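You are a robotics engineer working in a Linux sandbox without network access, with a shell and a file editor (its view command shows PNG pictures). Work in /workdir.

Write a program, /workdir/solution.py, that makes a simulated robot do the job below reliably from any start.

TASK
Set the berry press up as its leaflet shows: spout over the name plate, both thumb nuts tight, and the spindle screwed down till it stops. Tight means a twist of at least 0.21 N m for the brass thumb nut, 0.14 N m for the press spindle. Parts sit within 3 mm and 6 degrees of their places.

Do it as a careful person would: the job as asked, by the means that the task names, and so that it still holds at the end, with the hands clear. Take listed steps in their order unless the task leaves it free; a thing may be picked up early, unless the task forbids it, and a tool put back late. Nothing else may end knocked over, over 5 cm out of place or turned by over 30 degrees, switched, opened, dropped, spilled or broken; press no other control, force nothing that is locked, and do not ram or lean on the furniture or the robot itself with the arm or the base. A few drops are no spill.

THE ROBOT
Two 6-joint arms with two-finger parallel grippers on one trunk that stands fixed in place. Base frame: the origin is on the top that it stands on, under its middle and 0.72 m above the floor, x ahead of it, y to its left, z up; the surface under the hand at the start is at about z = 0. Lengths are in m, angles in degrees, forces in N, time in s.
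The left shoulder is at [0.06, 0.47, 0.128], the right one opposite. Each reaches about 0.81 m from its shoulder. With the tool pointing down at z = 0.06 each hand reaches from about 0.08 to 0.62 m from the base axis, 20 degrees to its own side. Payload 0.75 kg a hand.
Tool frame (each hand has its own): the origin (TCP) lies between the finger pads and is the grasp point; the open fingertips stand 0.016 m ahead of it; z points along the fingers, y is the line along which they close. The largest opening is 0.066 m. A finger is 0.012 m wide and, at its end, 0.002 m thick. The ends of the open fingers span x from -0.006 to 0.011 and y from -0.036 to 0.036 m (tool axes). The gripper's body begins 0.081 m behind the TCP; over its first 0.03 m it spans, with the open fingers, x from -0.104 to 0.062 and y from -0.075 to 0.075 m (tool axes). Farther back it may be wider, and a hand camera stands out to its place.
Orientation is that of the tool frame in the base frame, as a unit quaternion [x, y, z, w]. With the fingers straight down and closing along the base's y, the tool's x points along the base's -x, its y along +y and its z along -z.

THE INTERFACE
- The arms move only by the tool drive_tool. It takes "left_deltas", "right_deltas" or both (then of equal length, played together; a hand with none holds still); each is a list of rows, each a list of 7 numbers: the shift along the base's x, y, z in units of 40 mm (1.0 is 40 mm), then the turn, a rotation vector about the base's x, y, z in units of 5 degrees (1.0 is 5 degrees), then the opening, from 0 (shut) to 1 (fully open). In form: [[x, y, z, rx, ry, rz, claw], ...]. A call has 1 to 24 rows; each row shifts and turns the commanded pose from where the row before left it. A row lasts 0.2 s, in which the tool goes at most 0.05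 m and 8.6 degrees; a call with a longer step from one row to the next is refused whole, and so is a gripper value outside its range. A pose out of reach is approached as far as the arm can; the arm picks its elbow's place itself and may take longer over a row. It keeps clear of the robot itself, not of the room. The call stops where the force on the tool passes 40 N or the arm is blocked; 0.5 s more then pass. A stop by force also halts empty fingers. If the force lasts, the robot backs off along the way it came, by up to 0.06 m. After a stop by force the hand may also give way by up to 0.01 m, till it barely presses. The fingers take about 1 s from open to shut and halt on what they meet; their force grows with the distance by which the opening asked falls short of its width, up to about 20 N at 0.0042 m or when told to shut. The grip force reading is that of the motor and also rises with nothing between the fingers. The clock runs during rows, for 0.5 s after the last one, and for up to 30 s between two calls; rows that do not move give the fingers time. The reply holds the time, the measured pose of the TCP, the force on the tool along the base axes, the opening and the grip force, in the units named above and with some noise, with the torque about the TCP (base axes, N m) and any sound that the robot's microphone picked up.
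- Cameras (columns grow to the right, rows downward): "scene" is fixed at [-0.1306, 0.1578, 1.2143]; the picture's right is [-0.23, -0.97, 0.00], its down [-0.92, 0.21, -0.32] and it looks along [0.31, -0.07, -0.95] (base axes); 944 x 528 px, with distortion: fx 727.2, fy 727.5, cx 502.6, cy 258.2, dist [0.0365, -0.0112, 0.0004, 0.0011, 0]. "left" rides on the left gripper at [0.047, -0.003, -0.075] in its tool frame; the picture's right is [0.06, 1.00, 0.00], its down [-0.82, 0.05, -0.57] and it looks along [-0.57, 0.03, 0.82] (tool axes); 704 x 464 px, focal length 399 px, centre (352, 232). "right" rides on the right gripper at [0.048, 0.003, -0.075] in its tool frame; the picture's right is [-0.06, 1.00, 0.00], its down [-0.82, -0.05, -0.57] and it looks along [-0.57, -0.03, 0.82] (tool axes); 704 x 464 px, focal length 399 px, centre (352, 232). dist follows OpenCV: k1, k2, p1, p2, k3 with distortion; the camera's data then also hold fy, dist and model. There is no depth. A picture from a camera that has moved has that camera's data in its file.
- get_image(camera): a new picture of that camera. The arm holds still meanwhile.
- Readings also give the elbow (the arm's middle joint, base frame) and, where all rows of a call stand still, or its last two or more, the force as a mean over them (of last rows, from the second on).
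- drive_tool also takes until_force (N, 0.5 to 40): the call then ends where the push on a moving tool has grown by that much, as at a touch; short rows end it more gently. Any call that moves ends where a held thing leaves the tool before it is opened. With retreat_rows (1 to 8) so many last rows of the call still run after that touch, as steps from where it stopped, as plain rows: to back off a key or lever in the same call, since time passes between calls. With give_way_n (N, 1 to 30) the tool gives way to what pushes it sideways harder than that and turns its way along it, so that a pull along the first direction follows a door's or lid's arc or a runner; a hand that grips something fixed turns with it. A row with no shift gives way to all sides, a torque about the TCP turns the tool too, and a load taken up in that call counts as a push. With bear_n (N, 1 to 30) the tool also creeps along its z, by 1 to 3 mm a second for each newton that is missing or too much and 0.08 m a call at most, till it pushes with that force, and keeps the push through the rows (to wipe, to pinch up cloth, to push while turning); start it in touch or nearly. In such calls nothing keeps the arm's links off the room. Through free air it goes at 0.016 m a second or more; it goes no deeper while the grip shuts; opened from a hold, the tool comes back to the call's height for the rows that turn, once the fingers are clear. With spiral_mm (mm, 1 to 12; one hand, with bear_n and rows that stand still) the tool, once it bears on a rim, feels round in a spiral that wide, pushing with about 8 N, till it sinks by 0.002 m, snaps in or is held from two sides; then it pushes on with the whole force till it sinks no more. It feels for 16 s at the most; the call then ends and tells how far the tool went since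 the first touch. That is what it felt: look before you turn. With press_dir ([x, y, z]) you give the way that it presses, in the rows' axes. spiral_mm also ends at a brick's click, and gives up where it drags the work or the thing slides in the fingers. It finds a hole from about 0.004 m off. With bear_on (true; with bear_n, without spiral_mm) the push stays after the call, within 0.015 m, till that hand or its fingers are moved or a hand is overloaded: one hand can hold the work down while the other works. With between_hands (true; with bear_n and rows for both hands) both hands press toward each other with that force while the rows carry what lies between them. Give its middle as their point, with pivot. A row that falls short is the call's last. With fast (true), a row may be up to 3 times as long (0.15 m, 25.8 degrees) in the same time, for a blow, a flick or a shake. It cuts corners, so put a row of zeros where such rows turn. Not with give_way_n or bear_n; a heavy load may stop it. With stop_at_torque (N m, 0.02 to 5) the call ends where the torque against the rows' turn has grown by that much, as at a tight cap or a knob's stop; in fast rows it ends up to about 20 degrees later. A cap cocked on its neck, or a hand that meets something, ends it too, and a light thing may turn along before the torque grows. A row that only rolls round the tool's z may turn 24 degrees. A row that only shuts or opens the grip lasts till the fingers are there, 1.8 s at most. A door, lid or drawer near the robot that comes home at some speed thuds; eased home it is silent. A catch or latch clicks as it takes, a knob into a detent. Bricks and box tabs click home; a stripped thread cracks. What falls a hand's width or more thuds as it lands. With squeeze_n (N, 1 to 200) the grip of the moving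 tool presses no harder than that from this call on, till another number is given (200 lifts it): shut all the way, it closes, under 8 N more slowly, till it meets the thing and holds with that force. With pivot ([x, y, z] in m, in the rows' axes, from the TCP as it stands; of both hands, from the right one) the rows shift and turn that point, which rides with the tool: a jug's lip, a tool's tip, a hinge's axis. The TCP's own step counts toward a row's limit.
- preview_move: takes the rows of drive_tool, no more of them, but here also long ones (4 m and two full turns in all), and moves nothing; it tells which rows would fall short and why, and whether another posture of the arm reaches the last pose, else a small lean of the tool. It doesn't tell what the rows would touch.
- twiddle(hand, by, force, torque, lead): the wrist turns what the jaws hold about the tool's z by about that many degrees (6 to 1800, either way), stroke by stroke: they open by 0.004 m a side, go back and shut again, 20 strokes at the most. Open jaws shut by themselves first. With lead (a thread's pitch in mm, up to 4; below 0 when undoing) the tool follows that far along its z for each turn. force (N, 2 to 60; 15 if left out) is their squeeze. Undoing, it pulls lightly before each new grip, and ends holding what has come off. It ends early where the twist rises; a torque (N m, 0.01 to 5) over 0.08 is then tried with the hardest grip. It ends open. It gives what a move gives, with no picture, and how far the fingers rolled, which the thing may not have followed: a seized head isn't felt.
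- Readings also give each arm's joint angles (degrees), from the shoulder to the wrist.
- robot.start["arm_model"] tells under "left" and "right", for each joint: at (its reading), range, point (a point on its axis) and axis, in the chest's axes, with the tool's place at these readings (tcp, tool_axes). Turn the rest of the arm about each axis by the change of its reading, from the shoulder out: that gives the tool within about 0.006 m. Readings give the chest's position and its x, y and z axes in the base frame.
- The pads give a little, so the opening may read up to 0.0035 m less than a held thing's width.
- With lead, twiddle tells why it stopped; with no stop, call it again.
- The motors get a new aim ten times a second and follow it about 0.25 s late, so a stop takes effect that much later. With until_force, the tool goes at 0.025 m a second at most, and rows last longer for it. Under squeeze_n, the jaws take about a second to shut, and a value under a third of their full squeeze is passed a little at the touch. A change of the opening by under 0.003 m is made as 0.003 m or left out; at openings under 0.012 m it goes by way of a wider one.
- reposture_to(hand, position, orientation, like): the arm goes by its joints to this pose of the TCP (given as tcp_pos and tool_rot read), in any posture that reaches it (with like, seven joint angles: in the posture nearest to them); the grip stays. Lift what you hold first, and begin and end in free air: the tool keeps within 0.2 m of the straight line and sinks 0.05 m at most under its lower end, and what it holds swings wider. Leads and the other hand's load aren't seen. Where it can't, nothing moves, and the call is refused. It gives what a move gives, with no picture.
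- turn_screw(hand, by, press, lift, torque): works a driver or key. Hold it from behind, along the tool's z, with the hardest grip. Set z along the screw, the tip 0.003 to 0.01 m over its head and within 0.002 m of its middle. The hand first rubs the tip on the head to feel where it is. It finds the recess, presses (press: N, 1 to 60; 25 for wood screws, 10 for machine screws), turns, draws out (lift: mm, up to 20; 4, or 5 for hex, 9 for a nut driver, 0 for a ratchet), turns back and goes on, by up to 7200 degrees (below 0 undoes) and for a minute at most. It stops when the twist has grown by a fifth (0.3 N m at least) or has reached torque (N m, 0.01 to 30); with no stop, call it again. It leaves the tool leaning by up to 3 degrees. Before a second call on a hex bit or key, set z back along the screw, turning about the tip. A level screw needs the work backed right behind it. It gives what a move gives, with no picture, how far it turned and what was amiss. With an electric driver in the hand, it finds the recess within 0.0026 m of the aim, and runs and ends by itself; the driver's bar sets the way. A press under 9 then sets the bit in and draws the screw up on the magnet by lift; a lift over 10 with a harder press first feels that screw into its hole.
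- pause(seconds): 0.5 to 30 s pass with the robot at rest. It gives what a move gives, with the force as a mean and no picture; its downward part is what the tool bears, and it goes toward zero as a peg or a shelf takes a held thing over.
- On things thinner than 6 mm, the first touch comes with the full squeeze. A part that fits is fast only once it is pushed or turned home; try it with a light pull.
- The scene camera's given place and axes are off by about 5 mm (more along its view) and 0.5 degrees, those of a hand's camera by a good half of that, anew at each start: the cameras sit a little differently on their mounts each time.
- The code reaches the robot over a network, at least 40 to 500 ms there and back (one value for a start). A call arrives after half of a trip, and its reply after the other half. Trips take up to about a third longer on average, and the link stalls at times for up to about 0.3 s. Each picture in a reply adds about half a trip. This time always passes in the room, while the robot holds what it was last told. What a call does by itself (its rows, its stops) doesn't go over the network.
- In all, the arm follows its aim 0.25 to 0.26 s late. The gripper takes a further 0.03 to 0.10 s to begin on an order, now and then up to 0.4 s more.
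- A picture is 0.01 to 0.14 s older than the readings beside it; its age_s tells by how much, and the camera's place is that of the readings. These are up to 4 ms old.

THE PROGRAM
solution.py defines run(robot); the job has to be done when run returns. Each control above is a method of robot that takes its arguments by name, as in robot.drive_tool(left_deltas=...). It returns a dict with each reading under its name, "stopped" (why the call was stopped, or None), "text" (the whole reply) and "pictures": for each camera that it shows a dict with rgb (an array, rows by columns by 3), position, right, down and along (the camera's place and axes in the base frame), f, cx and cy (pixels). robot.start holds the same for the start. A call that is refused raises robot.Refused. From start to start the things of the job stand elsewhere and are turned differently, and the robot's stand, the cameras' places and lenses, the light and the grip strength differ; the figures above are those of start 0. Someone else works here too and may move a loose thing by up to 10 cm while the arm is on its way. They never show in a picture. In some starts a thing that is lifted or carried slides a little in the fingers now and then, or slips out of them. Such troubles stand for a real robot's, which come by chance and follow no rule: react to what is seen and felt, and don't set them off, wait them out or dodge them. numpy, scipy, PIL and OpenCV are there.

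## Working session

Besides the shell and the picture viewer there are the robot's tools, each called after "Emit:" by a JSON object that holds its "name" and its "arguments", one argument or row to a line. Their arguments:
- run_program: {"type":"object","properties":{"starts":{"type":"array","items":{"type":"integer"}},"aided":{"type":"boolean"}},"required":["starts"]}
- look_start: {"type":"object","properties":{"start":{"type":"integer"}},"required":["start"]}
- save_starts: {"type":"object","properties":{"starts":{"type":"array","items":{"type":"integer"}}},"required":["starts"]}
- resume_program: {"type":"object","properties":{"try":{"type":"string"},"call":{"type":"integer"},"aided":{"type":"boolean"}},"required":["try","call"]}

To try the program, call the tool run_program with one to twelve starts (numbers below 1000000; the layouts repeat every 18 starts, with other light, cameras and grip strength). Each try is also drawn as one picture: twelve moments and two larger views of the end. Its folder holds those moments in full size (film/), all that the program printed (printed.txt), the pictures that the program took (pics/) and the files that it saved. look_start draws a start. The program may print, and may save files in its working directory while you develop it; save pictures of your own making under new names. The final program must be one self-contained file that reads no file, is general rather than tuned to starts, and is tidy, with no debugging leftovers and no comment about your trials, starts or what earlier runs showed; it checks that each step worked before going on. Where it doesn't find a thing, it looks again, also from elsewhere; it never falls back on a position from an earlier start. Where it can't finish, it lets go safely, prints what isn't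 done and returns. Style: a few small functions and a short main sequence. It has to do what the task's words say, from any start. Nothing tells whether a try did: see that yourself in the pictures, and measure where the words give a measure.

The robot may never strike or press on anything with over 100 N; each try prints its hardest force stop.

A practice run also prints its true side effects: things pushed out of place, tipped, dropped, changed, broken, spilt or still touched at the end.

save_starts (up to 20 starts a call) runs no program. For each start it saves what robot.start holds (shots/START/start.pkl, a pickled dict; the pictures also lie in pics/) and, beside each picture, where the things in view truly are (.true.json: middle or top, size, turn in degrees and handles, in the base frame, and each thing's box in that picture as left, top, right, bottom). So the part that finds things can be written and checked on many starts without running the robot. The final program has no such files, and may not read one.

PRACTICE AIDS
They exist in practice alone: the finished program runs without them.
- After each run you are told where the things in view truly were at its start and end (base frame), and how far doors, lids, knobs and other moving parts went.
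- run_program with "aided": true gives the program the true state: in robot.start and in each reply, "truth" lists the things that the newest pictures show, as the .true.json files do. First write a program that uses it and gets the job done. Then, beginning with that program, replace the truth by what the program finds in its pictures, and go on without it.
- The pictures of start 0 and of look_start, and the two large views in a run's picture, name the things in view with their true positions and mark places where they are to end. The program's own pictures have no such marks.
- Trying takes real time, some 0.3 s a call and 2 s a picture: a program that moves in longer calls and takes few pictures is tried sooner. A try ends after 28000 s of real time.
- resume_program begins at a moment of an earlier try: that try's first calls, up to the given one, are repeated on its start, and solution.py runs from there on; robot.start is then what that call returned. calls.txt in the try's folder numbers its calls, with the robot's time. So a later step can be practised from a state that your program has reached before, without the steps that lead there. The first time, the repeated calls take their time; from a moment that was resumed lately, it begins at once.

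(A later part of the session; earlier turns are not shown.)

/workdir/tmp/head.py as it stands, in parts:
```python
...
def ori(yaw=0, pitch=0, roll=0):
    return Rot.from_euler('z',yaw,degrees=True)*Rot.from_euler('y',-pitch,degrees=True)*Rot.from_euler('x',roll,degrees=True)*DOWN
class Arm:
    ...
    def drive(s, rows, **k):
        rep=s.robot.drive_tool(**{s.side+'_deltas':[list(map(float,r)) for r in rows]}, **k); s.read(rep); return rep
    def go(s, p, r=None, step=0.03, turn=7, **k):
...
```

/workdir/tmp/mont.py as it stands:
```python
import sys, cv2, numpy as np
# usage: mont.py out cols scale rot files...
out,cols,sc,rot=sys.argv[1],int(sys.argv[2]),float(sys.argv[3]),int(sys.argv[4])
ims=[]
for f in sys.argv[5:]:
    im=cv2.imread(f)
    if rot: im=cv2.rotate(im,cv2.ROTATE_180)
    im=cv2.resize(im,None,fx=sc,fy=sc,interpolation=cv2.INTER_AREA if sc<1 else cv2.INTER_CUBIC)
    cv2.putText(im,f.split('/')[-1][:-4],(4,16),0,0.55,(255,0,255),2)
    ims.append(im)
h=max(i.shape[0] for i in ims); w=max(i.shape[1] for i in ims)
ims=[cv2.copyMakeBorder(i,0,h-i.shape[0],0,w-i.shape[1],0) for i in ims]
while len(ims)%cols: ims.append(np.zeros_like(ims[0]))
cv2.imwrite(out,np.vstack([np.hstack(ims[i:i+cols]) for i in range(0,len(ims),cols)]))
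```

Emit:
{"name": "run_program", "arguments": {
  "starts": [0]
}}

```text
start 0: the program ran to its end; ended at 46 s after 35 calls; force stops 0; side effects: none; picture: runs/004_start0/film.png
truly, at the start (base frame, m): juice pan middle [0.17, 0.199, 0.013], turned -102.0 degrees; slatted press drum middle [0.213, 0.406, 0.038], turned -96.0 degrees; pressing plate middle [0.386, 0.297, 0.018], turned -108.0 degrees; pressure block middle [0.355, 0.16, 0.02], turned -90.0 degrees; red yoke middle [0.181, -0.3, 0.012], turned -96.0 degrees; oak column middle [0.325, -0.305, 0.082], turned -99.0 degrees; oak column middle [0.316, -0.365, 0.082], turned -99.0 degrees; press spindle middle [0.303, -0.449, 0.047], turned -99.0 degrees; brass thumb nut middle [0.274, -0.213, 0.008], turned -94.0 degrees; brass thumb nut middle [0.369, -0.23, 0.008], turned -120.0 degrees; carousel leaflet middle [0.485, -0.46, 0.133], turned 85.0 degrees; spindle holder middle [0.314, -0.38, 0.023], turned -99.0 degrees; press leaflet middle [0.572, 0.376, 0.133], turned -95.0 degrees
truly, at the end (base frame, m): juice pan middle [0.17, 0.199, 0.013], turned -102.0 degrees; slatted press drum middle [0.213, 0.406, 0.038], turned -96.0 degrees; pressing plate middle [0.386, 0.297, 0.018], turned -108.0 degrees; pressure block middle [0.355, 0.16, 0.02], turned -90.0 degrees; red yoke middle [0.181, -0.3, 0.012], turned -96.0 degrees; oak column middle [0.325, -0.305, 0.082], turned -99.0 degrees; oak column middle [0.316, -0.365, 0.082], turned -99.0 degrees; press spindle middle [0.303, -0.449, 0.047], turned -99.0 degrees; brass thumb nut middle [0.274, -0.213, 0.008], turned -94.0 degrees; brass thumb nut middle [0.369, -0.23, 0.008], turned -120.0 degrees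; spindle holder middle [0.314, -0.38, 0.023], turned -99.0 degrees; press leaflet middle [0.572, 0.376, 0.133], turned -95.0 degrees; carousel leaflet middle [0.485, -0.46, 0.133], turned 85.0 degrees
0.364  0.297  0.0552] err mm [-1.5605 -0.4     2.5305] rot [ 0.     -0.3438  0.1146] F [ 1.4 -0.3  1.4] stop None t 4.3
left go [0.3383 0.16   0.0567] err mm [-0.4712  7.1    -0.5949] rot [ 0.3438 -0.1146  0.1146] F [-2.   3.1 -0.9] stop None t 6.0
left go [0.25 0.2  0.25] err mm [  1.4  -1.1 -11.9] rot [1.7187 0.6875 0.1146] F [ 0.1  1.3 -2.3] stop None t 8.3
left go [0.1404 0.2503 0.1145] err mm [1.8073 1.4186 0.6085] rot [0.939  0.2516 0.4108] F [ 0.8 -2.8  1.1] stop None t 10.7
left go [0.17   0.2181 0.1095] err mm [-1.      3.9584  0.6141] rot [-0.1295  0.0892  0.4271] F [-0.3  3.5 -1.1] stop None t 12.6
left go [0.25 0.25 0.25] err mm [-0.1 -0.8 -9.1] rot [ 1.7187  0.9166 -0.6875] F [-0.1 -0.1 -2.8] stop None t 16.1
left go [0.1803 0.406  0.1666] err mm [ 2.9408 -2.4     2.2023] rot [ 0.     -0.1816  0.    ] F [ 2.6 -1.2  1. ] stop None t 18.1
left go [0.25 0.25 0.3 ] err mm [-1.9  1.8 -0.9] rot [0.3438 0.1146 0.1146] F [-1.5  2.2 -3.4] stop None t 20.4
left go [ 0.1217 -0.02    0.2647] err mm [ 0.4542  0.2    -1.661 ] rot [ 0.8021 -0.3438  0.    ] F [-1.1  7.3 -4.6] stop None t 23.2
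left go [ 0.0595 -0.02    0.2085] err mm [ -0.4822  -1.9    -19.1529] rot [ 2.5629 -0.2815 -0.0136] F [-1.5 -7.   1.8] stop None t 24.5
left go [0.2061 0.1005 0.2647] err mm [ -2.9345  -2.1196 -15.061 ] rot [1.9529 0.5912 0.2037] F [-0.3  0.8 -1.8] stop None t 27.4
left go [0.25 0.3  0.3 ] err mm [ 2.1 -4.2 -3.5] rot [ 0.6875  0.3438 -0.5729] F [ 2.7 -2.8  2.3] stop None t 30.4
right go [ 0.25 -0.3   0.3 ] err mm [-2.9 -3.8 -1.3] rot [-0.5733  0.2291 -0.1131] F [-1.5 -1.6 -1.3] stop None t 32.1
right go [ 0.1316 -0.3     0.1419] err mm [0.6237 0.1    1.2254] rot [-1.0377 -0.13   -0.0243] F [1.7 2.4 1. ] stop None t 34.1
right go [ 0.2599 -0.213   0.0325] err mm [-7.5266 -4.6     1.1424] rot [-0.8021  0.3438  0.3438] F [-2.2 -3.1  1. ] stop None t 36.2
right go [ 0.22 -0.3   0.2 ] err mm [-0.9  0.4 -7.3] rot [-1.6041  0.8021  0.2292] F [-0.3  0.1 -2.6] stop None t 38.4
right go [ 0.2319 -0.34    0.1976] err mm [-2.9733  2.4    -0.0207] rot [-0.8188  0.7105  0.1584] F [2.3 2.3 1.3] stop None t 39.4
right go [ 0.2466 -0.449   0.114 ] err mm [-2.1941  2.6     0.8481] rot [-0.511   0.661   0.2589] F [2.7 1.5 1.2] stop None t 41.1
right go [ 0.2 -0.3  0.3] err mm [-0.2 -2.4 -3. ] rot [-0.3438 -0.3438 -0.1146] F [-1.6 -1.6 -3.3] stop None t 43.6
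right go [ 0.2088 -0.12    0.2157] err mm [-1.0849 -4.7    -1.2553] rot [-0.8093  0.13    0.0443] F [-0.6 -3.4 -1.7] stop None t 45.6
```

```bash
cd /workdir; P=runs/004_start0/pics; ls $P/*.png | tr '\n' ' '; F=($(ls $P/*_left.png | tail -n +2) $(ls $P/*_right.png | tail -n +2)); python3 tmp/mont.py tmp/m.png 2 1 1 ${F[@]:0:6};  python3 tmp/mont.py tmp/m2.png 2 1 1 ${F[@]:7:6}
```

```text
runs/004_start0/pics/000_left.png runs/004_start0/pics/000_right.png runs/004_start0/pics/000_scene.png runs/004_start0/pics/003_left.png runs/004_start0/pics/006_left.png runs/004_start0/pics/009_left.png runs/004_start0/pics/012_left.png runs/004_start0/pics/016_left.png runs/004_start0/pics/020_left.png runs/004_start0/pics/022_left.png runs/004_start0/pics/024_left.png runs/004_start0/pics/029_right.png runs/004_start0/pics/032_right.png runs/004_start0/pics/035_right.png runs/004_start0/pics/037_right.png runs/004_start0/pics/041_right.png runs/004_start0/pics/042_scene.png 
```

View /workdir/tmp/m.png

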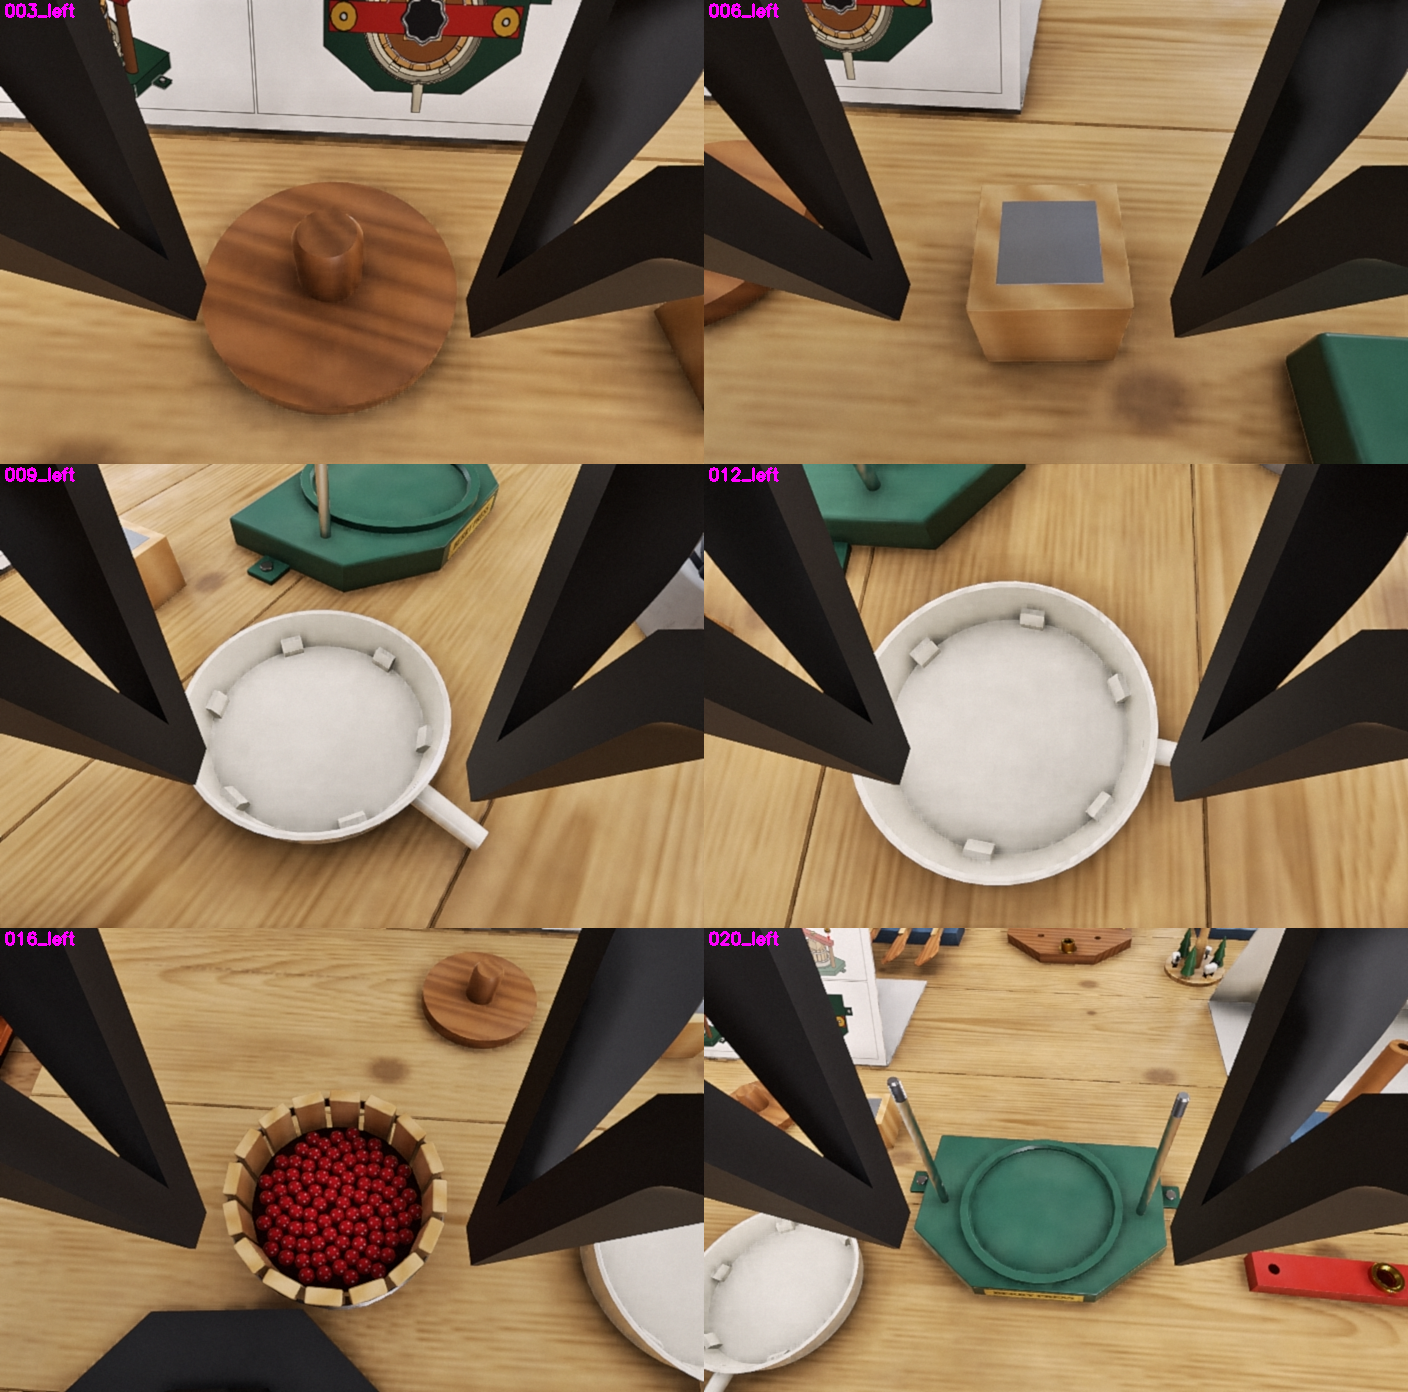

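View /workdir/tmp/m2.png

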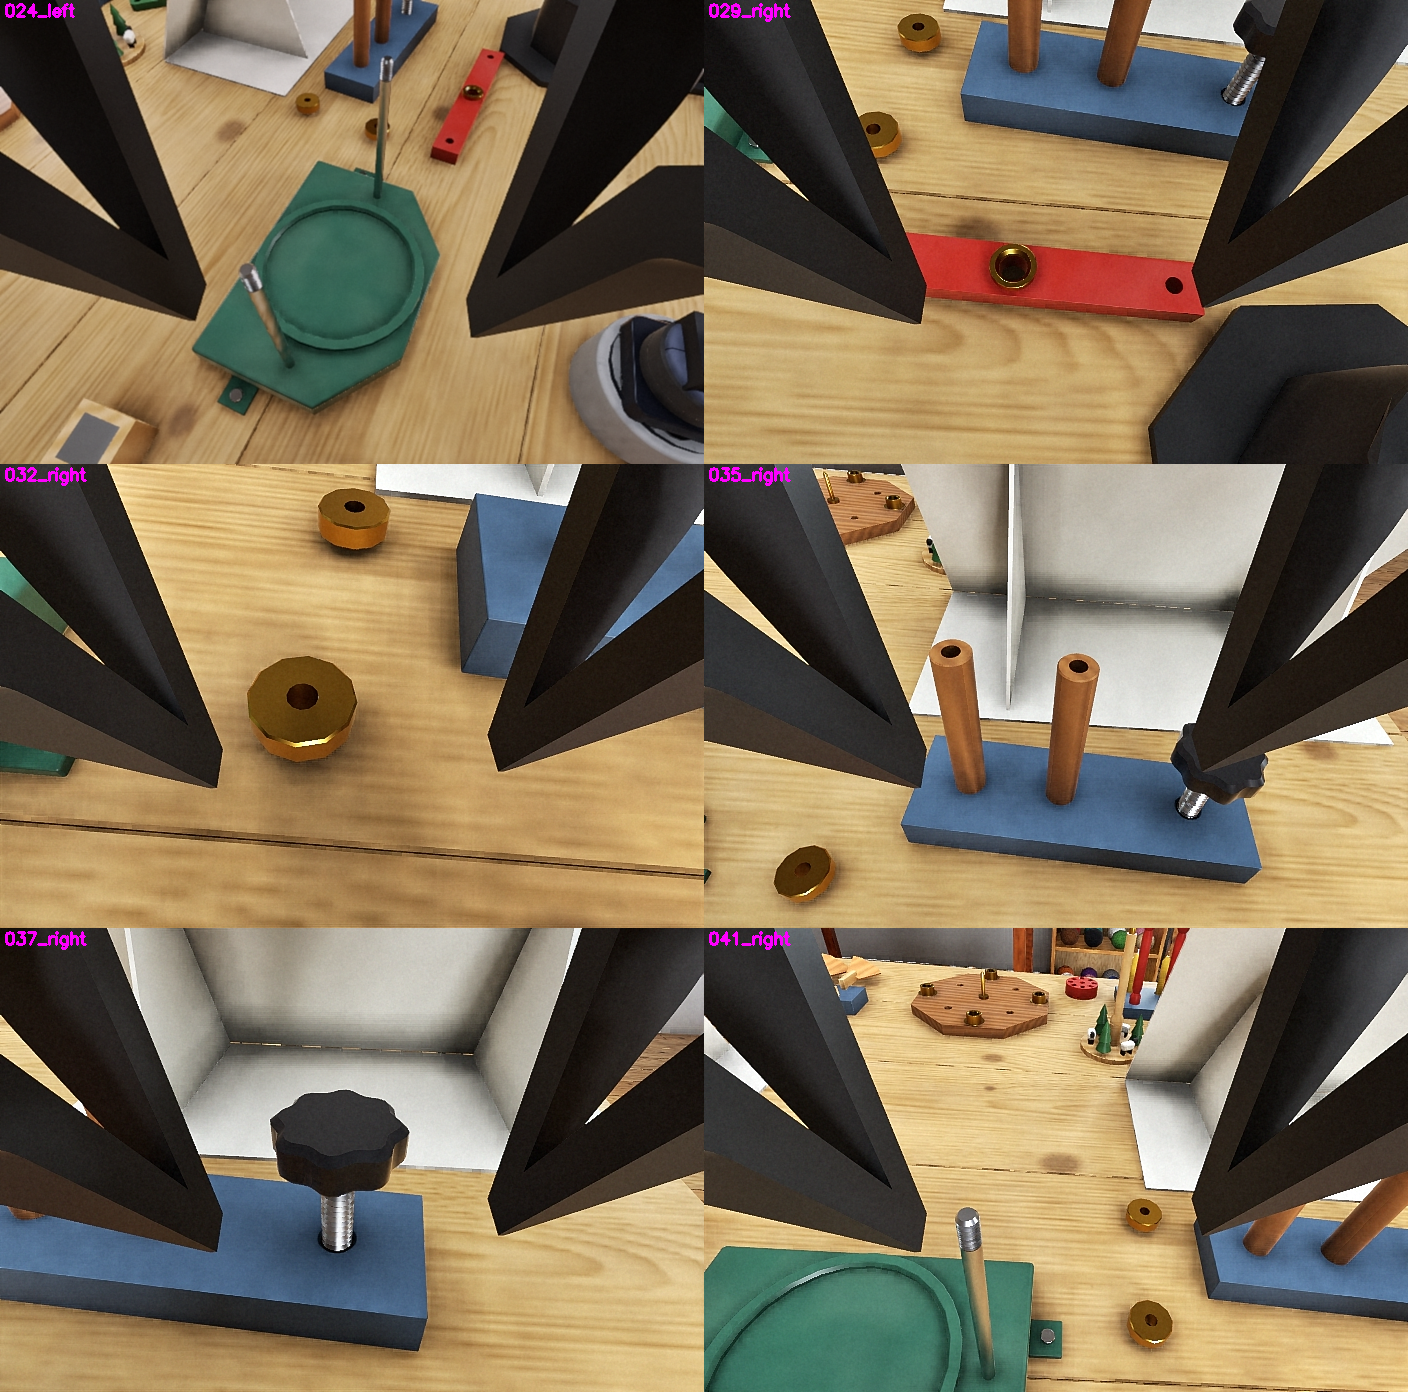

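```bash
cd /workdir
python3 - <<'E'
import cv2
im=cv2.imread('runs/004_start0/pics/020_left.png')
im=cv2.rotate(im,cv2.ROTATE_180)[130:400,170:510]
cv2.imwrite('tmp/m.png',cv2.resize(im,None,fx=4,fy=4,interpolation=cv2.INTER_CUBIC))
E
```

```text
(no output)
```

View /workdir/tmp/m.png

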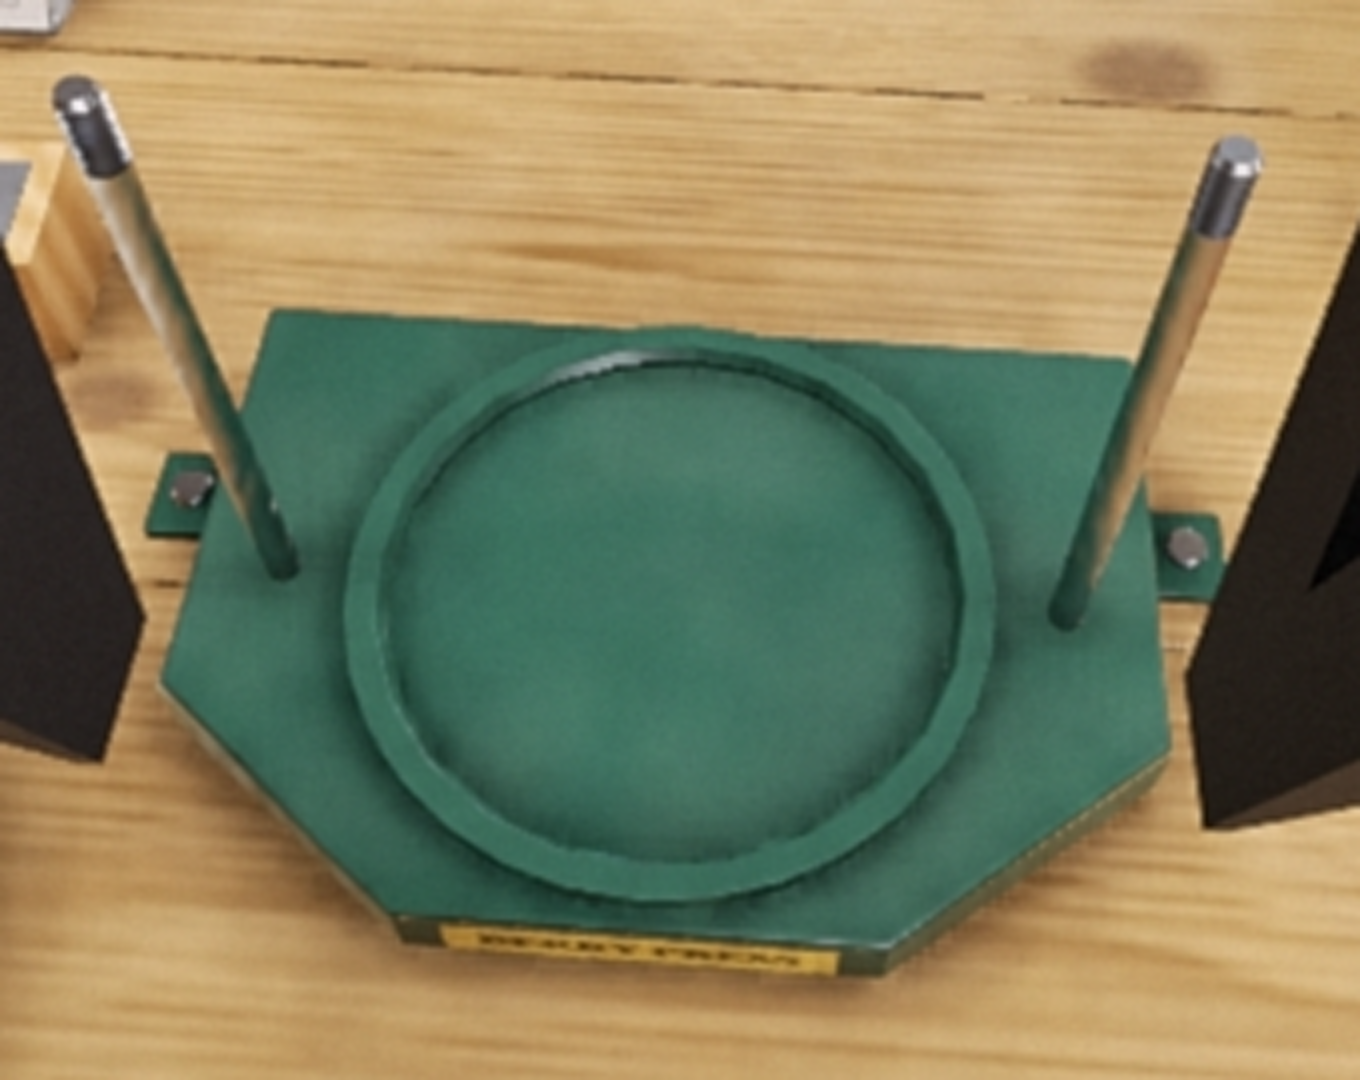

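```bash
cd /workdir; cat tmp/head.py > solution.py; cat >> solution.py <<'E'
def base_xy(p):
    im=p['rgb'].astype(float); g=(im[...,1]>im[...,0]*1.25)&(im[...,1]>im[...,2]*1.05)&(im[...,1]>40)
    v,u=np.nonzero(g); d=((u-p['cx'])/p['f'])[:,None]*p['right']+((v-p['cy'])/p['f'])[:,None]*p['down']+p['along']
    P=p['position']+d*((0.025-p['position'][2])/d[:,2])[:,None]
    P=P[(P[:,0]>0.05)&(P[:,0]<0.42)&(abs(P[:,1])<0.22)]
    return np.median(P,0)
def run(robot):
    L=Arm(robot,'left'); R=Arm(robot,'right'); log=[]
    def snap(A,tag):
        p=robot.get_image(camera=A.side)['pictures'][A.side]
        log.append(dict(tag=tag,side=A.side,pic=p,rep={k:v for k,v in A.rep.items() if k!='pictures'},cp=A.cp.copy(),cr=A.cr.as_quat()))
    def see(A,tgt,yaw,pitch,dist,roll=0):
        r=ori(yaw,pitch,roll)
        p=np.array(tgt)+r.apply([0.047,0,-0.075])*dist/0.0885-r.apply([0.047,0,-0.075])
        p[2]=max(p[2],0.225)
        A.go(p,r); A.drive([[0]*6+[A.claw]]*2); snap(A,'view')
    L.go([0.25,0.33,0.33]); R.go([0.25,-0.33,0.33])
    sc=robot.get_image(camera='scene')['pictures']['scene']
    b=base_xy(sc); print(b); b[2]=0.06
    for A,sg in ((L,-1),(R,1)):
        for yaw,pitch,dist,roll in [(0,0,.30,0),(0,-10,.34,0),(30,0,.30,0),(30,15,.36,10),(60,0,.30,0),(60,0,.40,0),(60,20,.34,-10),(90,0,.30,0),(90,20,.36,0),(90,-12,.30,0),(120,0,.30,0),(150,0,.30,0),(120,0,.36,15),(75,35,.36,0),(45,0,.29,0)]:
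            see(A,b,sg*yaw,pitch,dist,roll)
        for ax in range(3):
            for sgn,n in ((1,4),(-1,8),(1,4)):
                for i in range(n):
                    d=np.zeros(3); d[ax]=sgn*0.003
                    A.go(A.cp+d); 
                    if i%2==1: snap(A,'small')
                    else: log.append(dict(tag='step',side=A.side,rep={k:v for k,v in A.rep.items() if k!='pictures'},cp=A.cp.copy(),cr=A.cr.as_quat()))
        A.go([0.25,-sg*0.33,0.33],ori(0,0))
    R.go([0.25,-0.08,0.25],ori(0,0))
    L.go([0.25,0.22,0.28],ori(-90,55)); snap(L,'grip')
    R.go([0.25,-0.08,0.25],ori(90,0)); snap(L,'grip')
    R.claw=0; R.go([0.25,-0.08,0.25],ori(90,0));R.drive([[0]*7]*6); snap(L,'grip'); snap(R,'shut')
    pickle.dump(dict(log=log,scene=sc,b=b,model=robot.start['arm_model']),open('log.pkl','wb'))
E
```

```text
(no output)
```

Emit:
{"name": "run_program", "arguments": {
  "starts": [0,1,8,15]
}}

```text
start 0: the program ran to its end; ended at 188 s after 248 calls; force stops 0; side effects: none; picture: runs/005_start0/film.png
truly, at the start (base frame, m): juice pan middle [0.17, 0.199, 0.013], turned -102.0 degrees; slatted press drum middle [0.213, 0.406, 0.038], turned -96.0 degrees; pressing plate middle [0.386, 0.297, 0.018], turned -108.0 degrees; pressure block middle [0.355, 0.16, 0.02], turned -90.0 degrees; red yoke middle [0.181, -0.3, 0.012], turned -96.0 degrees; oak column middle [0.325, -0.305, 0.082], turned -99.0 degrees; oak column middle [0.316, -0.365, 0.082], turned -99.0 degrees; press spindle middle [0.303, -0.449, 0.047], turned -99.0 degrees; brass thumb nut middle [0.274, -0.213, 0.008], turned -94.0 degrees; brass thumb nut middle [0.369, -0.23, 0.008], turned -120.0 degrees; carousel leaflet middle [0.485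, -0.46, 0.133], turned 85.0 degrees; spindle holder middle [0.314, -0.38, 0.023], turned -99.0 degrees; press leaflet middle [0.572, 0.376, 0.133], turned -95.0 degrees
truly, at the end (base frame, m): juice pan middle [0.17, 0.199, 0.013], turned -102.0 degrees; slatted press drum middle [0.213, 0.406, 0.038], turned -96.0 degrees; pressing plate middle [0.386, 0.297, 0.018], turned -108.0 degrees; pressure block middle [0.355, 0.16, 0.02], turned -90.0 degrees; red yoke middle [0.181, -0.3, 0.012], turned -96.0 degrees; oak column middle [0.325, -0.305, 0.082], turned -99.0 degrees; oak column middle [0.316, -0.365, 0.082], turned -99.0 degrees; press spindle middle [0.303, -0.449, 0.047], turned -99.0 degrees; brass thumb nut middle [0.274, -0.213, 0.008], turned -94.0 degrees; brass thumb nut middle [0.369, -0.23, 0.008], turned -120.0 degrees; spindle holder middle [0.314, -0.38, 0.023], turned -99.0 degrees; press leaflet middle [0.572, 0.376, 0.133], turned -95.0 degrees
8 -0.0937  0.2398] err mm [-15.1242  19.4511 -27.2627] rot [-7.6401 -4.4103 16.2254] F [-0.3 -5.1 -3.1] stop None t 161.5
right go [ 0.1788 -0.0937  0.2428] err mm [-15.6242  19.0511 -28.5627] rot [-7.6842 -4.304  16.2255] F [-1.1 -4.1 -2.5] stop None t 162.3
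right go [ 0.1788 -0.0937  0.2398] err mm [-15.5242  19.5511 -25.5627] rot [-7.5342 -4.3665 16.2262] F [0.  0.8 0.8] stop None t 163.2
right go [ 0.1788 -0.0937  0.2368] err mm [-15.1242  20.2511 -24.0627] rot [-7.3841 -4.429  16.2269] F [1.1 1.3 2. ] stop None t 164.0
right go [ 0.1788 -0.0937  0.2338] err mm [-15.1242  20.8511 -22.9627] rot [-7.1929 -4.5996 16.3846] F [-0.6  1.5  3.3] stop None t 164.9
right go [ 0.1788 -0.0937  0.2308] err mm [-15.0242  20.5511 -23.0627] rot [-7.2371 -4.4933 16.3848] F [0.  1.6 2.2] stop None t 165.7
right go [ 0.1788 -0.0937  0.2278] err mm [-14.9242  20.8511 -24.1627] rot [-7.3396 -4.535  16.4826] F [0.7 1.  2.3] stop None t 166.6
right go [ 0.1788 -0.0937  0.2248] err mm [-15.0242  20.6511 -24.0627] rot [-7.3396 -4.535  16.4826] F [0.  1.1 2.2] stop None t 167.4
right go [ 0.1788 -0.0937  0.2218] err mm [-15.1242  20.0511 -25.2627] rot [-7.5338 -4.3662 16.482 ] F [0.3 1.7 1.5] stop None t 168.3
right go [ 0.1788 -0.0937  0.2188] err mm [-14.9242  19.9511 -24.2627] rot [-7.4897 -4.4725 16.4819] F [0.6 1.2 2.9] stop None t 169.1
right go [ 0.1788 -0.0937  0.2218] err mm [-15.2242  19.3511 -27.7627] rot [-7.6397 -4.4101 16.4812] F [ 0.4 -5.  -3.5] stop None t 170.0
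right go [ 0.1788 -0.0937  0.2248] err mm [-15.3242  18.6511 -29.0627] rot [-7.8993 -4.3935 16.381 ] F [-1.3 -3.8 -1.8] stop None t 170.8
right go [ 0.1788 -0.0937  0.2278] err mm [-15.4242  18.7511 -28.0627] rot [-7.8993 -4.3935 16.381 ] F [-1.4 -4.  -3. ] stop None t 171.7
right go [ 0.1788 -0.0937  0.2308] err mm [-15.3242  19.1511 -28.3627] rot [-7.7865 -4.3458 16.3233] F [ 0.3 -4.2 -2. ] stop None t 172.5
right go [ 0.25 -0.33  0.33] err mm [-13.9  24.9 -30. ] rot [-8.9779  2.6473 17.0351] F [ 1.4  2.1 -0.1] stop None t 175.0
right go [ 0.25 -0.08  0.25] err mm [-14.7  15.2 -29.2] rot [-8.6304  1.8411 16.4552] F [-1.6 -5.2 -2.9] stop None t 177.4
left go [0.25 0.22 0.28] err mm [ -8.3   2.1 -20.9] rot [-4.5801 -0.5778  0.1181] F [-0.1 -1.   0.9] stop None t 181.0
right go [ 0.25 -0.08  0.25] err mm [-14.5  23.3 -41.8] rot [-3.986  -6.9145 16.1881] F [2.7 5.7 1.7] stop None t 184.3
right go [ 0.25 -0.08  0.25] err mm [-15.1  23.2 -41.3] rot [-3.8245 -6.754  16.7629] F [1.8 6.3 2.3] stop None t 186.0

start 1: the program ran to its end; ended at 271 s after 248 calls; force stops 0; side effects: none; picture: runs/005_start1/film.png
truly, at the start (base frame, m): juice pan middle [0.144, 0.212, 0.013], turned -98.0 degrees; slatted press drum middle [0.252, 0.371, 0.038], turned -83.0 degrees; pressing plate middle [0.357, 0.347, 0.018], turned -117.0 degrees; pressure block middle [0.385, 0.245, 0.02], turned -47.0 degrees; red yoke middle [0.182, -0.282, 0.012], turned -66.0 degrees; oak column middle [0.406, -0.228, 0.082], turned -91.0 degrees; oak column middle [0.404, -0.288, 0.082], turned -91.0 degrees; press spindle middle [0.403, -0.373, 0.047], turned -91.0 degrees; brass thumb nut middle [0.393, -0.126, 0.008], turned -78.0 degrees; brass thumb nut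 middle [0.309, -0.164, 0.008], turned -92.0 degrees; spindle holder middle [0.404, -0.303, 0.023], turned -91.0 degrees; carousel leaflet middle [0.586, -0.371, 0.133], turned 97.0 degrees
truly, at the end (base frame, m): juice pan middle [0.144, 0.212, 0.013], turned -98.0 degrees; slatted press drum middle [0.252, 0.371, 0.038], turned -83.0 degrees; pressing plate middle [0.357, 0.347, 0.018], turned -117.0 degrees; pressure block middle [0.385, 0.245, 0.02], turned -47.0 degrees; red yoke middle [0.182, -0.282, 0.012], turned -66.0 degrees; oak column middle [0.406, -0.228, 0.082], turned -91.0 degrees; oak column middle [0.404, -0.288, 0.082], turned -91.0 degrees; press spindle middle [0.403, -0.373, 0.047], turned -91.0 degrees; brass thumb nut middle [0.393, -0.126, 0.008], turned -78.0 degrees; brass thumb nut middle [0.309, -0.164, 0.008], turned -92.0 degrees; spindle holder middle [0.404, -0.303, 0.023], turned -91.0 degrees; press leaflet middle [0.503, 0.465, 0.133], turned -83.0 degrees
 err mm [-34.9263  31.1816 -74.2627] rot [-7.1497 -9.1147 28.3904] F [-1.  -4.3 -1.8] stop None t 233.8
right go [ 0.1931 -0.0515  0.2428] err mm [-35.0263  30.7816 -75.4627] rot [-7.3631 -9.2024 28.387 ] F [-1.  -4.4 -2.3] stop None t 234.9
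right go [ 0.1931 -0.0515  0.2398] err mm [-35.0263  30.7816 -72.4627] rot [-7.3631 -9.2024 28.387 ] F [ 0.2 -3.6 -0.9] stop None t 236.5
right go [ 0.1931 -0.0515  0.2368] err mm [-34.7263  32.1816 -69.5627] rot [-6.9945 -9.1728 28.4832] F [-0.1  0.6  1.9] stop None t 237.6
right go [ 0.1931 -0.0515  0.2338] err mm [-34.8263  32.5816 -67.9627] rot [-6.7986 -9.3426 28.4829] F [-0.7  1.6  2. ] stop None t 239.2
right go [ 0.1931 -0.0515  0.2308] err mm [-34.5263  33.3816 -66.7627] rot [-6.694  -9.3017 28.6451] F [0.2 1.  2.5] stop None t 240.3
right go [ 0.1931 -0.0515  0.2278] err mm [-34.8263  32.6816 -67.9627] rot [-6.8007 -9.3456 28.6435] F [-0.9  1.7  2.2] stop None t 241.9
right go [ 0.1931 -0.0515  0.2248] err mm [-34.6263  32.9816 -68.0627] rot [-6.8417 -9.2338 28.7364] F [0.  1.7 2.7] stop None t 243.0
right go [ 0.1931 -0.0515  0.2218] err mm [-34.8263  32.5816 -67.8627] rot [-6.6918 -9.2988 28.4845] F [-0.3  1.   1.3] stop None t 244.6
right go [ 0.1931 -0.0515  0.2188] err mm [-34.7263  32.5816 -68.0627] rot [-6.6918 -9.2988 28.4845] F [0.3 0.7 1.7] stop None t 245.7
right go [ 0.1931 -0.0515  0.2218] err mm [-34.7263  32.5816 -71.2627] rot [-6.6918 -9.2988 28.4845] F [-0.8 -3.   0.5] stop None t 247.3
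right go [ 0.1931 -0.0515  0.2248] err mm [-35.0263  31.1816 -74.0627] rot [-7.1459 -9.1099 28.4825] F [-0.9 -4.7 -2.2] stop None t 248.4
right go [ 0.1931 -0.0515  0.2278] err mm [-34.9263  30.9816 -74.4627] rot [-7.1497 -9.1147 28.3904] F [ 0.2 -5.1 -1.8] stop None t 250.1
right go [ 0.1931 -0.0515  0.2308] err mm [-35.0263  31.0816 -75.3627] rot [-7.3631 -9.2024 28.387 ] F [-0.1 -4.9 -1.7] stop None t 251.1
right go [ 0.25 -0.33  0.33] err mm [-33.5  38.2 -70.4] rot [-11.595   -1.3914  28.7556] F [0.7 2.5 2.3] stop None t 254.8
right go [ 0.25 -0.08  0.25] err mm [-34.6  31.4 -71.2] rot [-11.8289  -1.7395  28.5285] F [-2.5 -5.2 -2. ] stop None t 257.5
left go [0.25 0.22 0.28] err mm [-2.2  4.4  9.6] rot [-0.3398  0.1722 -0.5462] F [ 0.1 -0.1  0.9] stop None t 261.3
right go [ 0.25 -0.08  0.25] err mm [-34.5  35.1 -83.2] rot [  0.164  -10.1674  28.4524] F [1.4 5.  1. ] stop None t 265.4
right go [ 0.25 -0.08  0.25] err mm [-34.6  35.1 -83.3] rot [ 0.3278 -9.9984 28.3561] F [ 0.6  1.7 -0.4] stop None t 267.8

start 8: the program ran to its end; ended at 222 s after 248 calls; force stops 0; side effects: none; picture: runs/005_start8/film.png
truly, at the start (base frame, m): juice pan middle [0.149, 0.177, 0.013], turned -126.0 degrees; slatted press drum middle [0.279, 0.394, 0.038], turned -112.0 degrees; pressing plate middle [0.4, 0.315, 0.018], turned -95.0 degrees; pressure block middle [0.359, 0.107, 0.02], turned -65.0 degrees; red yoke middle [0.119, -0.133, 0.012], turned -61.0 degrees; oak column middle [0.31, -0.303, 0.082], turned -98.0 degrees; oak column middle [0.302, -0.363, 0.082], turned -98.0 degrees; press spindle middle [0.291, -0.447, 0.047], turned -98.0 degrees; brass thumb nut middle [0.24, -0.199, 0.008], turned -71.0 degrees; brass thumb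 nut middle [0.215, -0.273, 0.008], turned -88.0 degrees; spindle holder middle [0.3, -0.378, 0.023], turned -98.0 degrees; carousel leaflet middle [0.471, -0.463, 0.133], turned 83.0 degrees
truly, at the end (base frame, m): juice pan middle [0.149, 0.177, 0.013], turned -126.0 degrees; slatted press drum middle [0.279, 0.394, 0.038], turned -112.0 degrees; pressing plate middle [0.4, 0.315, 0.018], turned -95.0 degrees; pressure block middle [0.359, 0.107, 0.02], turned -65.0 degrees; red yoke middle [0.119, -0.133, 0.012], turned -61.0 degrees; oak column middle [0.31, -0.303, 0.082], turned -98.0 degrees; oak column middle [0.302, -0.363, 0.082], turned -98.0 degrees; press spindle middle [0.291, -0.447, 0.047], turned -98.0 degrees; brass thumb nut middle [0.215, -0.273, 0.008], turned -88.0 degrees; spindle holder middle [0.3, -0.378, 0.023], turned -98.0 degrees; press leaflet middle [0.584, 0.37, 0.133], turned -97.0 degrees
98] err mm [-23.1976  26.7766 -34.3627] rot [-9.9167 -5.3588 23.55  ] F [-0.9 -4.8 -2.9] stop None t 190.8
right go [ 0.1811 -0.0801  0.2428] err mm [-23.1976  26.7766 -34.4627] rot [-9.9167 -5.3588 23.55  ] F [-1.7 -5.8 -2.4] stop None t 191.7
right go [ 0.1811 -0.0801  0.2398] err mm [-23.0976  27.2766 -31.4627] rot [-9.8724 -5.4656 23.5499] F [-0.5 -2.2  1.3] stop None t 193.0
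right go [ 0.1811 -0.0801  0.2368] err mm [-22.7976  28.1766 -29.8627] rot [-9.6728 -5.6324 23.6459] F [-0.6  1.9  2.8] stop None t 193.9
right go [ 0.1811 -0.0801  0.2338] err mm [-22.6976  27.9766 -30.9627] rot [-9.7205 -5.5276 23.8055] F [0.2 1.4 2.4] stop None t 195.1
right go [ 0.1811 -0.0801  0.2308] err mm [-22.6976  28.3766 -30.3627] rot [-9.6762 -5.6344 23.8053] F [0.2 1.2 2.8] stop None t 196.0
right go [ 0.1811 -0.0801  0.2278] err mm [-22.4976  27.9766 -30.9627] rot [-9.7289 -5.5324 23.8703] F [0.5 0.7 2.1] stop None t 197.2
right go [ 0.1811 -0.0801  0.2248] err mm [-22.5976  28.0766 -31.0627] rot [-9.724  -5.5296 23.965 ] F [-0.8  2.5  1.8] stop None t 198.1
right go [ 0.1811 -0.0801  0.2218] err mm [-22.5976  27.9766 -30.9627] rot [-9.7205 -5.5276 23.8055] F [-0.5  1.9  1.9] stop None t 199.3
right go [ 0.1811 -0.0801  0.2188] err mm [-22.4976  28.4766 -30.5627] rot [-9.57   -5.5905 23.8068] F [0.3 0.6 2.2] stop None t 200.2
right go [ 0.1811 -0.0801  0.2218] err mm [-22.4976  28.3766 -33.6627] rot [-9.57   -5.5905 23.8068] F [-0.3 -3.4 -1.3] stop None t 201.4
right go [ 0.1811 -0.0801  0.2248] err mm [-22.9976  26.4766 -36.1627] rot [-10.1806  -5.3437  23.8661] F [ 0.3 -6.3 -2.1] stop None t 202.3
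right go [ 0.1811 -0.0801  0.2278] err mm [-22.8976  26.3766 -36.5627] rot [-10.1718  -5.339   23.8013] F [-0.1 -6.4 -2. ] stop None t 203.4
right go [ 0.1811 -0.0801  0.2308] err mm [-22.9976  27.4766 -34.6627] rot [-9.9771 -5.5086 23.8026] F [-0.2 -5.5 -2.6] stop None t 204.3
right go [ 0.25 -0.33  0.33] err mm [-20.4  34.1 -35.6] rot [-11.4485   3.3536  23.8222] F [1.5 3.6 1.7] stop None t 207.4
right go [ 0.25 -0.08  0.25] err mm [-22.6  26.8 -34.5] rot [-11.3263   2.8894  23.5773] F [-2.8 -5.4 -3.2] stop None t 209.9
left go [0.25 0.22 0.28] err mm [-4.5  4.6  1. ] rot [-1.7552  0.3506 -0.7307] F [-0.2 -0.7  1.4] stop None t 213.7
right go [ 0.25 -0.08  0.25] err mm [-21.7  31.3 -48.1] rot [-4.7393 -9.4786 23.2879] F [1.7 6.3 2.3] stop None t 217.3
right go [ 0.25 -0.08  0.25] err mm [-21.8  31.2 -48.5] rot [-4.8222 -9.3991 23.7021] F [1.2 4.5 0.5] stop None t 219.2

start 15: the program ran to its end; ended at 266 s after 248 calls; force stops 0; side effects: none; picture: runs/005_start15/film.png
truly, at the start (base frame, m): juice pan middle [0.125, 0.211, 0.013], turned -128.0 degrees; slatted press drum middle [0.277, 0.366, 0.038], turned -110.0 degrees; pressing plate middle [0.377, 0.256, 0.018], turned -105.0 degrees; pressure block middle [0.396, 0.085, 0.02], turned -89.0 degrees; red yoke middle [0.006, -0.25, 0.012], turned -108.0 degrees; oak column middle [0.26, -0.24, 0.082], turned -116.0 degrees; oak column middle [0.234, -0.295, 0.082], turned -116.0 degrees; press spindle middle [0.197, -0.371, 0.047], turned -116.0 degrees; brass thumb nut middle [0.142, -0.176, 0.008], turned -66.0 degrees; brass thumb nut middle [0.113, -0.291, 0.008], turned -105.0 degrees; press leaflet middle [0.563, 0.322, 0.133], turned -103.0 degrees; spindle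 holder middle [0.227, -0.308, 0.023], turned -116.0 degrees; carousel leaflet middle [0.362, -0.494, 0.133], turned 77.0 degrees; sheep turntable middle [0.585, -0.318, 0.084], turned 77.0 degrees
truly, at the end (base frame, m): juice pan middle [0.125, 0.211, 0.013], turned -128.0 degrees; slatted press drum middle [0.277, 0.366, 0.038], turned -110.0 degrees; pressing plate middle [0.377, 0.256, 0.018], turned -105.0 degrees; pressure block middle [0.396, 0.085, 0.02], turned -89.0 degrees; red yoke middle [0.006, -0.25, 0.012], turned -108.0 degrees; oak column middle [0.26, -0.24, 0.082], turned -116.0 degrees; oak column middle [0.234, -0.295, 0.082], turned -116.0 degrees; press spindle middle [0.197, -0.371, 0.047], turned -116.0 degrees; brass thumb nut middle [0.142, -0.176, 0.008], turned -66.0 degrees; brass thumb nut middle [0.113, -0.291, 0.008], turned -105.0 degrees; spindle holder middle [0.227, -0.308, 0.023], turned -116.0 degrees; press leaflet middle [0.563, 0.322, 0.133], turned -103.0 degrees
] stop None t 228.0
right go [ 0.1151 -0.1007  0.2398] err mm [-3.7252  1.0297 -5.2627] rot [-0.9887 -0.9054  3.0062] F [-0.3 -3.6 -2. ] stop None t 229.6
right go [ 0.1151 -0.1007  0.2428] err mm [-3.9252  1.1297 -5.7627] rot [-1.1383 -0.8434  3.0062] F [-0.8 -4.2 -2.4] stop None t 230.7
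right go [ 0.1151 -0.1007  0.2398] err mm [-3.9252  1.5297 -2.6627] rot [-0.839  -0.9674  3.0063] F [ 0.1 -0.5  1. ] stop None t 232.3
right go [ 0.1151 -0.1007  0.2368] err mm [-3.9252  2.0297 -2.7627] rot [-0.8837 -0.8624  3.0529] F [0.  0.4 1.6] stop None t 233.3
right go [ 0.1151 -0.1007  0.2338] err mm [-3.9252  1.9297 -2.9627] rot [-0.8837 -0.8624  3.0529] F [0.1 1.  2.3] stop None t 234.9
right go [ 0.1151 -0.1007  0.2308] err mm [-3.6252  2.4297 -2.0627] rot [-0.7339 -0.9245  3.0529] F [0.3 1.  2. ] stop None t 236.0
right go [ 0.1151 -0.1007  0.2278] err mm [-3.6252  2.3297 -3.3627] rot [-0.8837 -0.8624  3.0529] F [0.3 0.2 1.3] stop None t 237.5
right go [ 0.1151 -0.1007  0.2248] err mm [-3.9252  2.3297 -2.9627] rot [-0.8837 -0.8624  3.0529] F [-0.7  0.2  1.6] stop None t 238.6
right go [ 0.1151 -0.1007  0.2218] err mm [-3.5252  2.0297 -2.6627] rot [-0.839  -0.9674  3.0063] F [0.4 0.3 1.8] stop None t 240.2
right go [ 0.1151 -0.1007  0.2188] err mm [-3.7252  1.9297 -2.7627] rot [-0.839  -0.9674  3.0063] F [0.  0.2 1.8] stop None t 241.2
right go [ 0.1151 -0.1007  0.2218] err mm [-3.8252  1.4297 -5.8627] rot [-0.9887 -0.9054  3.0062] F [-0.7 -2.  -0.9] stop None t 242.8
right go [ 0.1151 -0.1007  0.2248] err mm [-3.7252  0.3297 -7.2627] rot [-1.2892 -0.7822  3.0528] F [-1.5 -2.7 -1.2] stop None t 243.8
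right go [ 0.1151 -0.1007  0.2278] err mm [-3.6252  0.5297 -6.6627] rot [-1.2453 -0.8881  3.0528] F [-0.9 -3.  -2.3] stop None t 245.4
right go [ 0.1151 -0.1007  0.2308] err mm [-3.8252  1.0297 -6.6627] rot [-1.1394 -0.8442  3.0529] F [-0.8 -3.7 -2.5] stop None t 246.5
right go [ 0.25 -0.33  0.33] err mm [ -3.    7.2 -10.4] rot [-1.8329  0.8019  2.8639] F [ 0.8  0.7 -1.6] stop None t 249.8
right go [ 0.25 -0.08  0.25] err mm [-2.9  0.5 -6.8] rot [-1.6038 -0.1146  2.864 ] F [-0.4 -4.7 -2.3] stop None t 252.5
left go [0.25 0.22 0.28] err mm [ 31.7  -0.5 -17.3] rot [ 2.1588  2.0369 -3.9834] F [ 0.2 -0.2  1.4] stop None t 256.4
right go [ 0.25 -0.08  0.25] err mm [ -2.8   5.4 -13. ] rot [-1.1352 -0.3243  2.5135] F [-1.4  0.1 -0.8] stop None t 260.3
right go [ 0.25 -0.08  0.25] err mm [ -2.8   5.3 -13. ] rot [-0.9723 -0.162   2.7548] F [ 0.2  0.7 -0.9] stop None t 262.7
```

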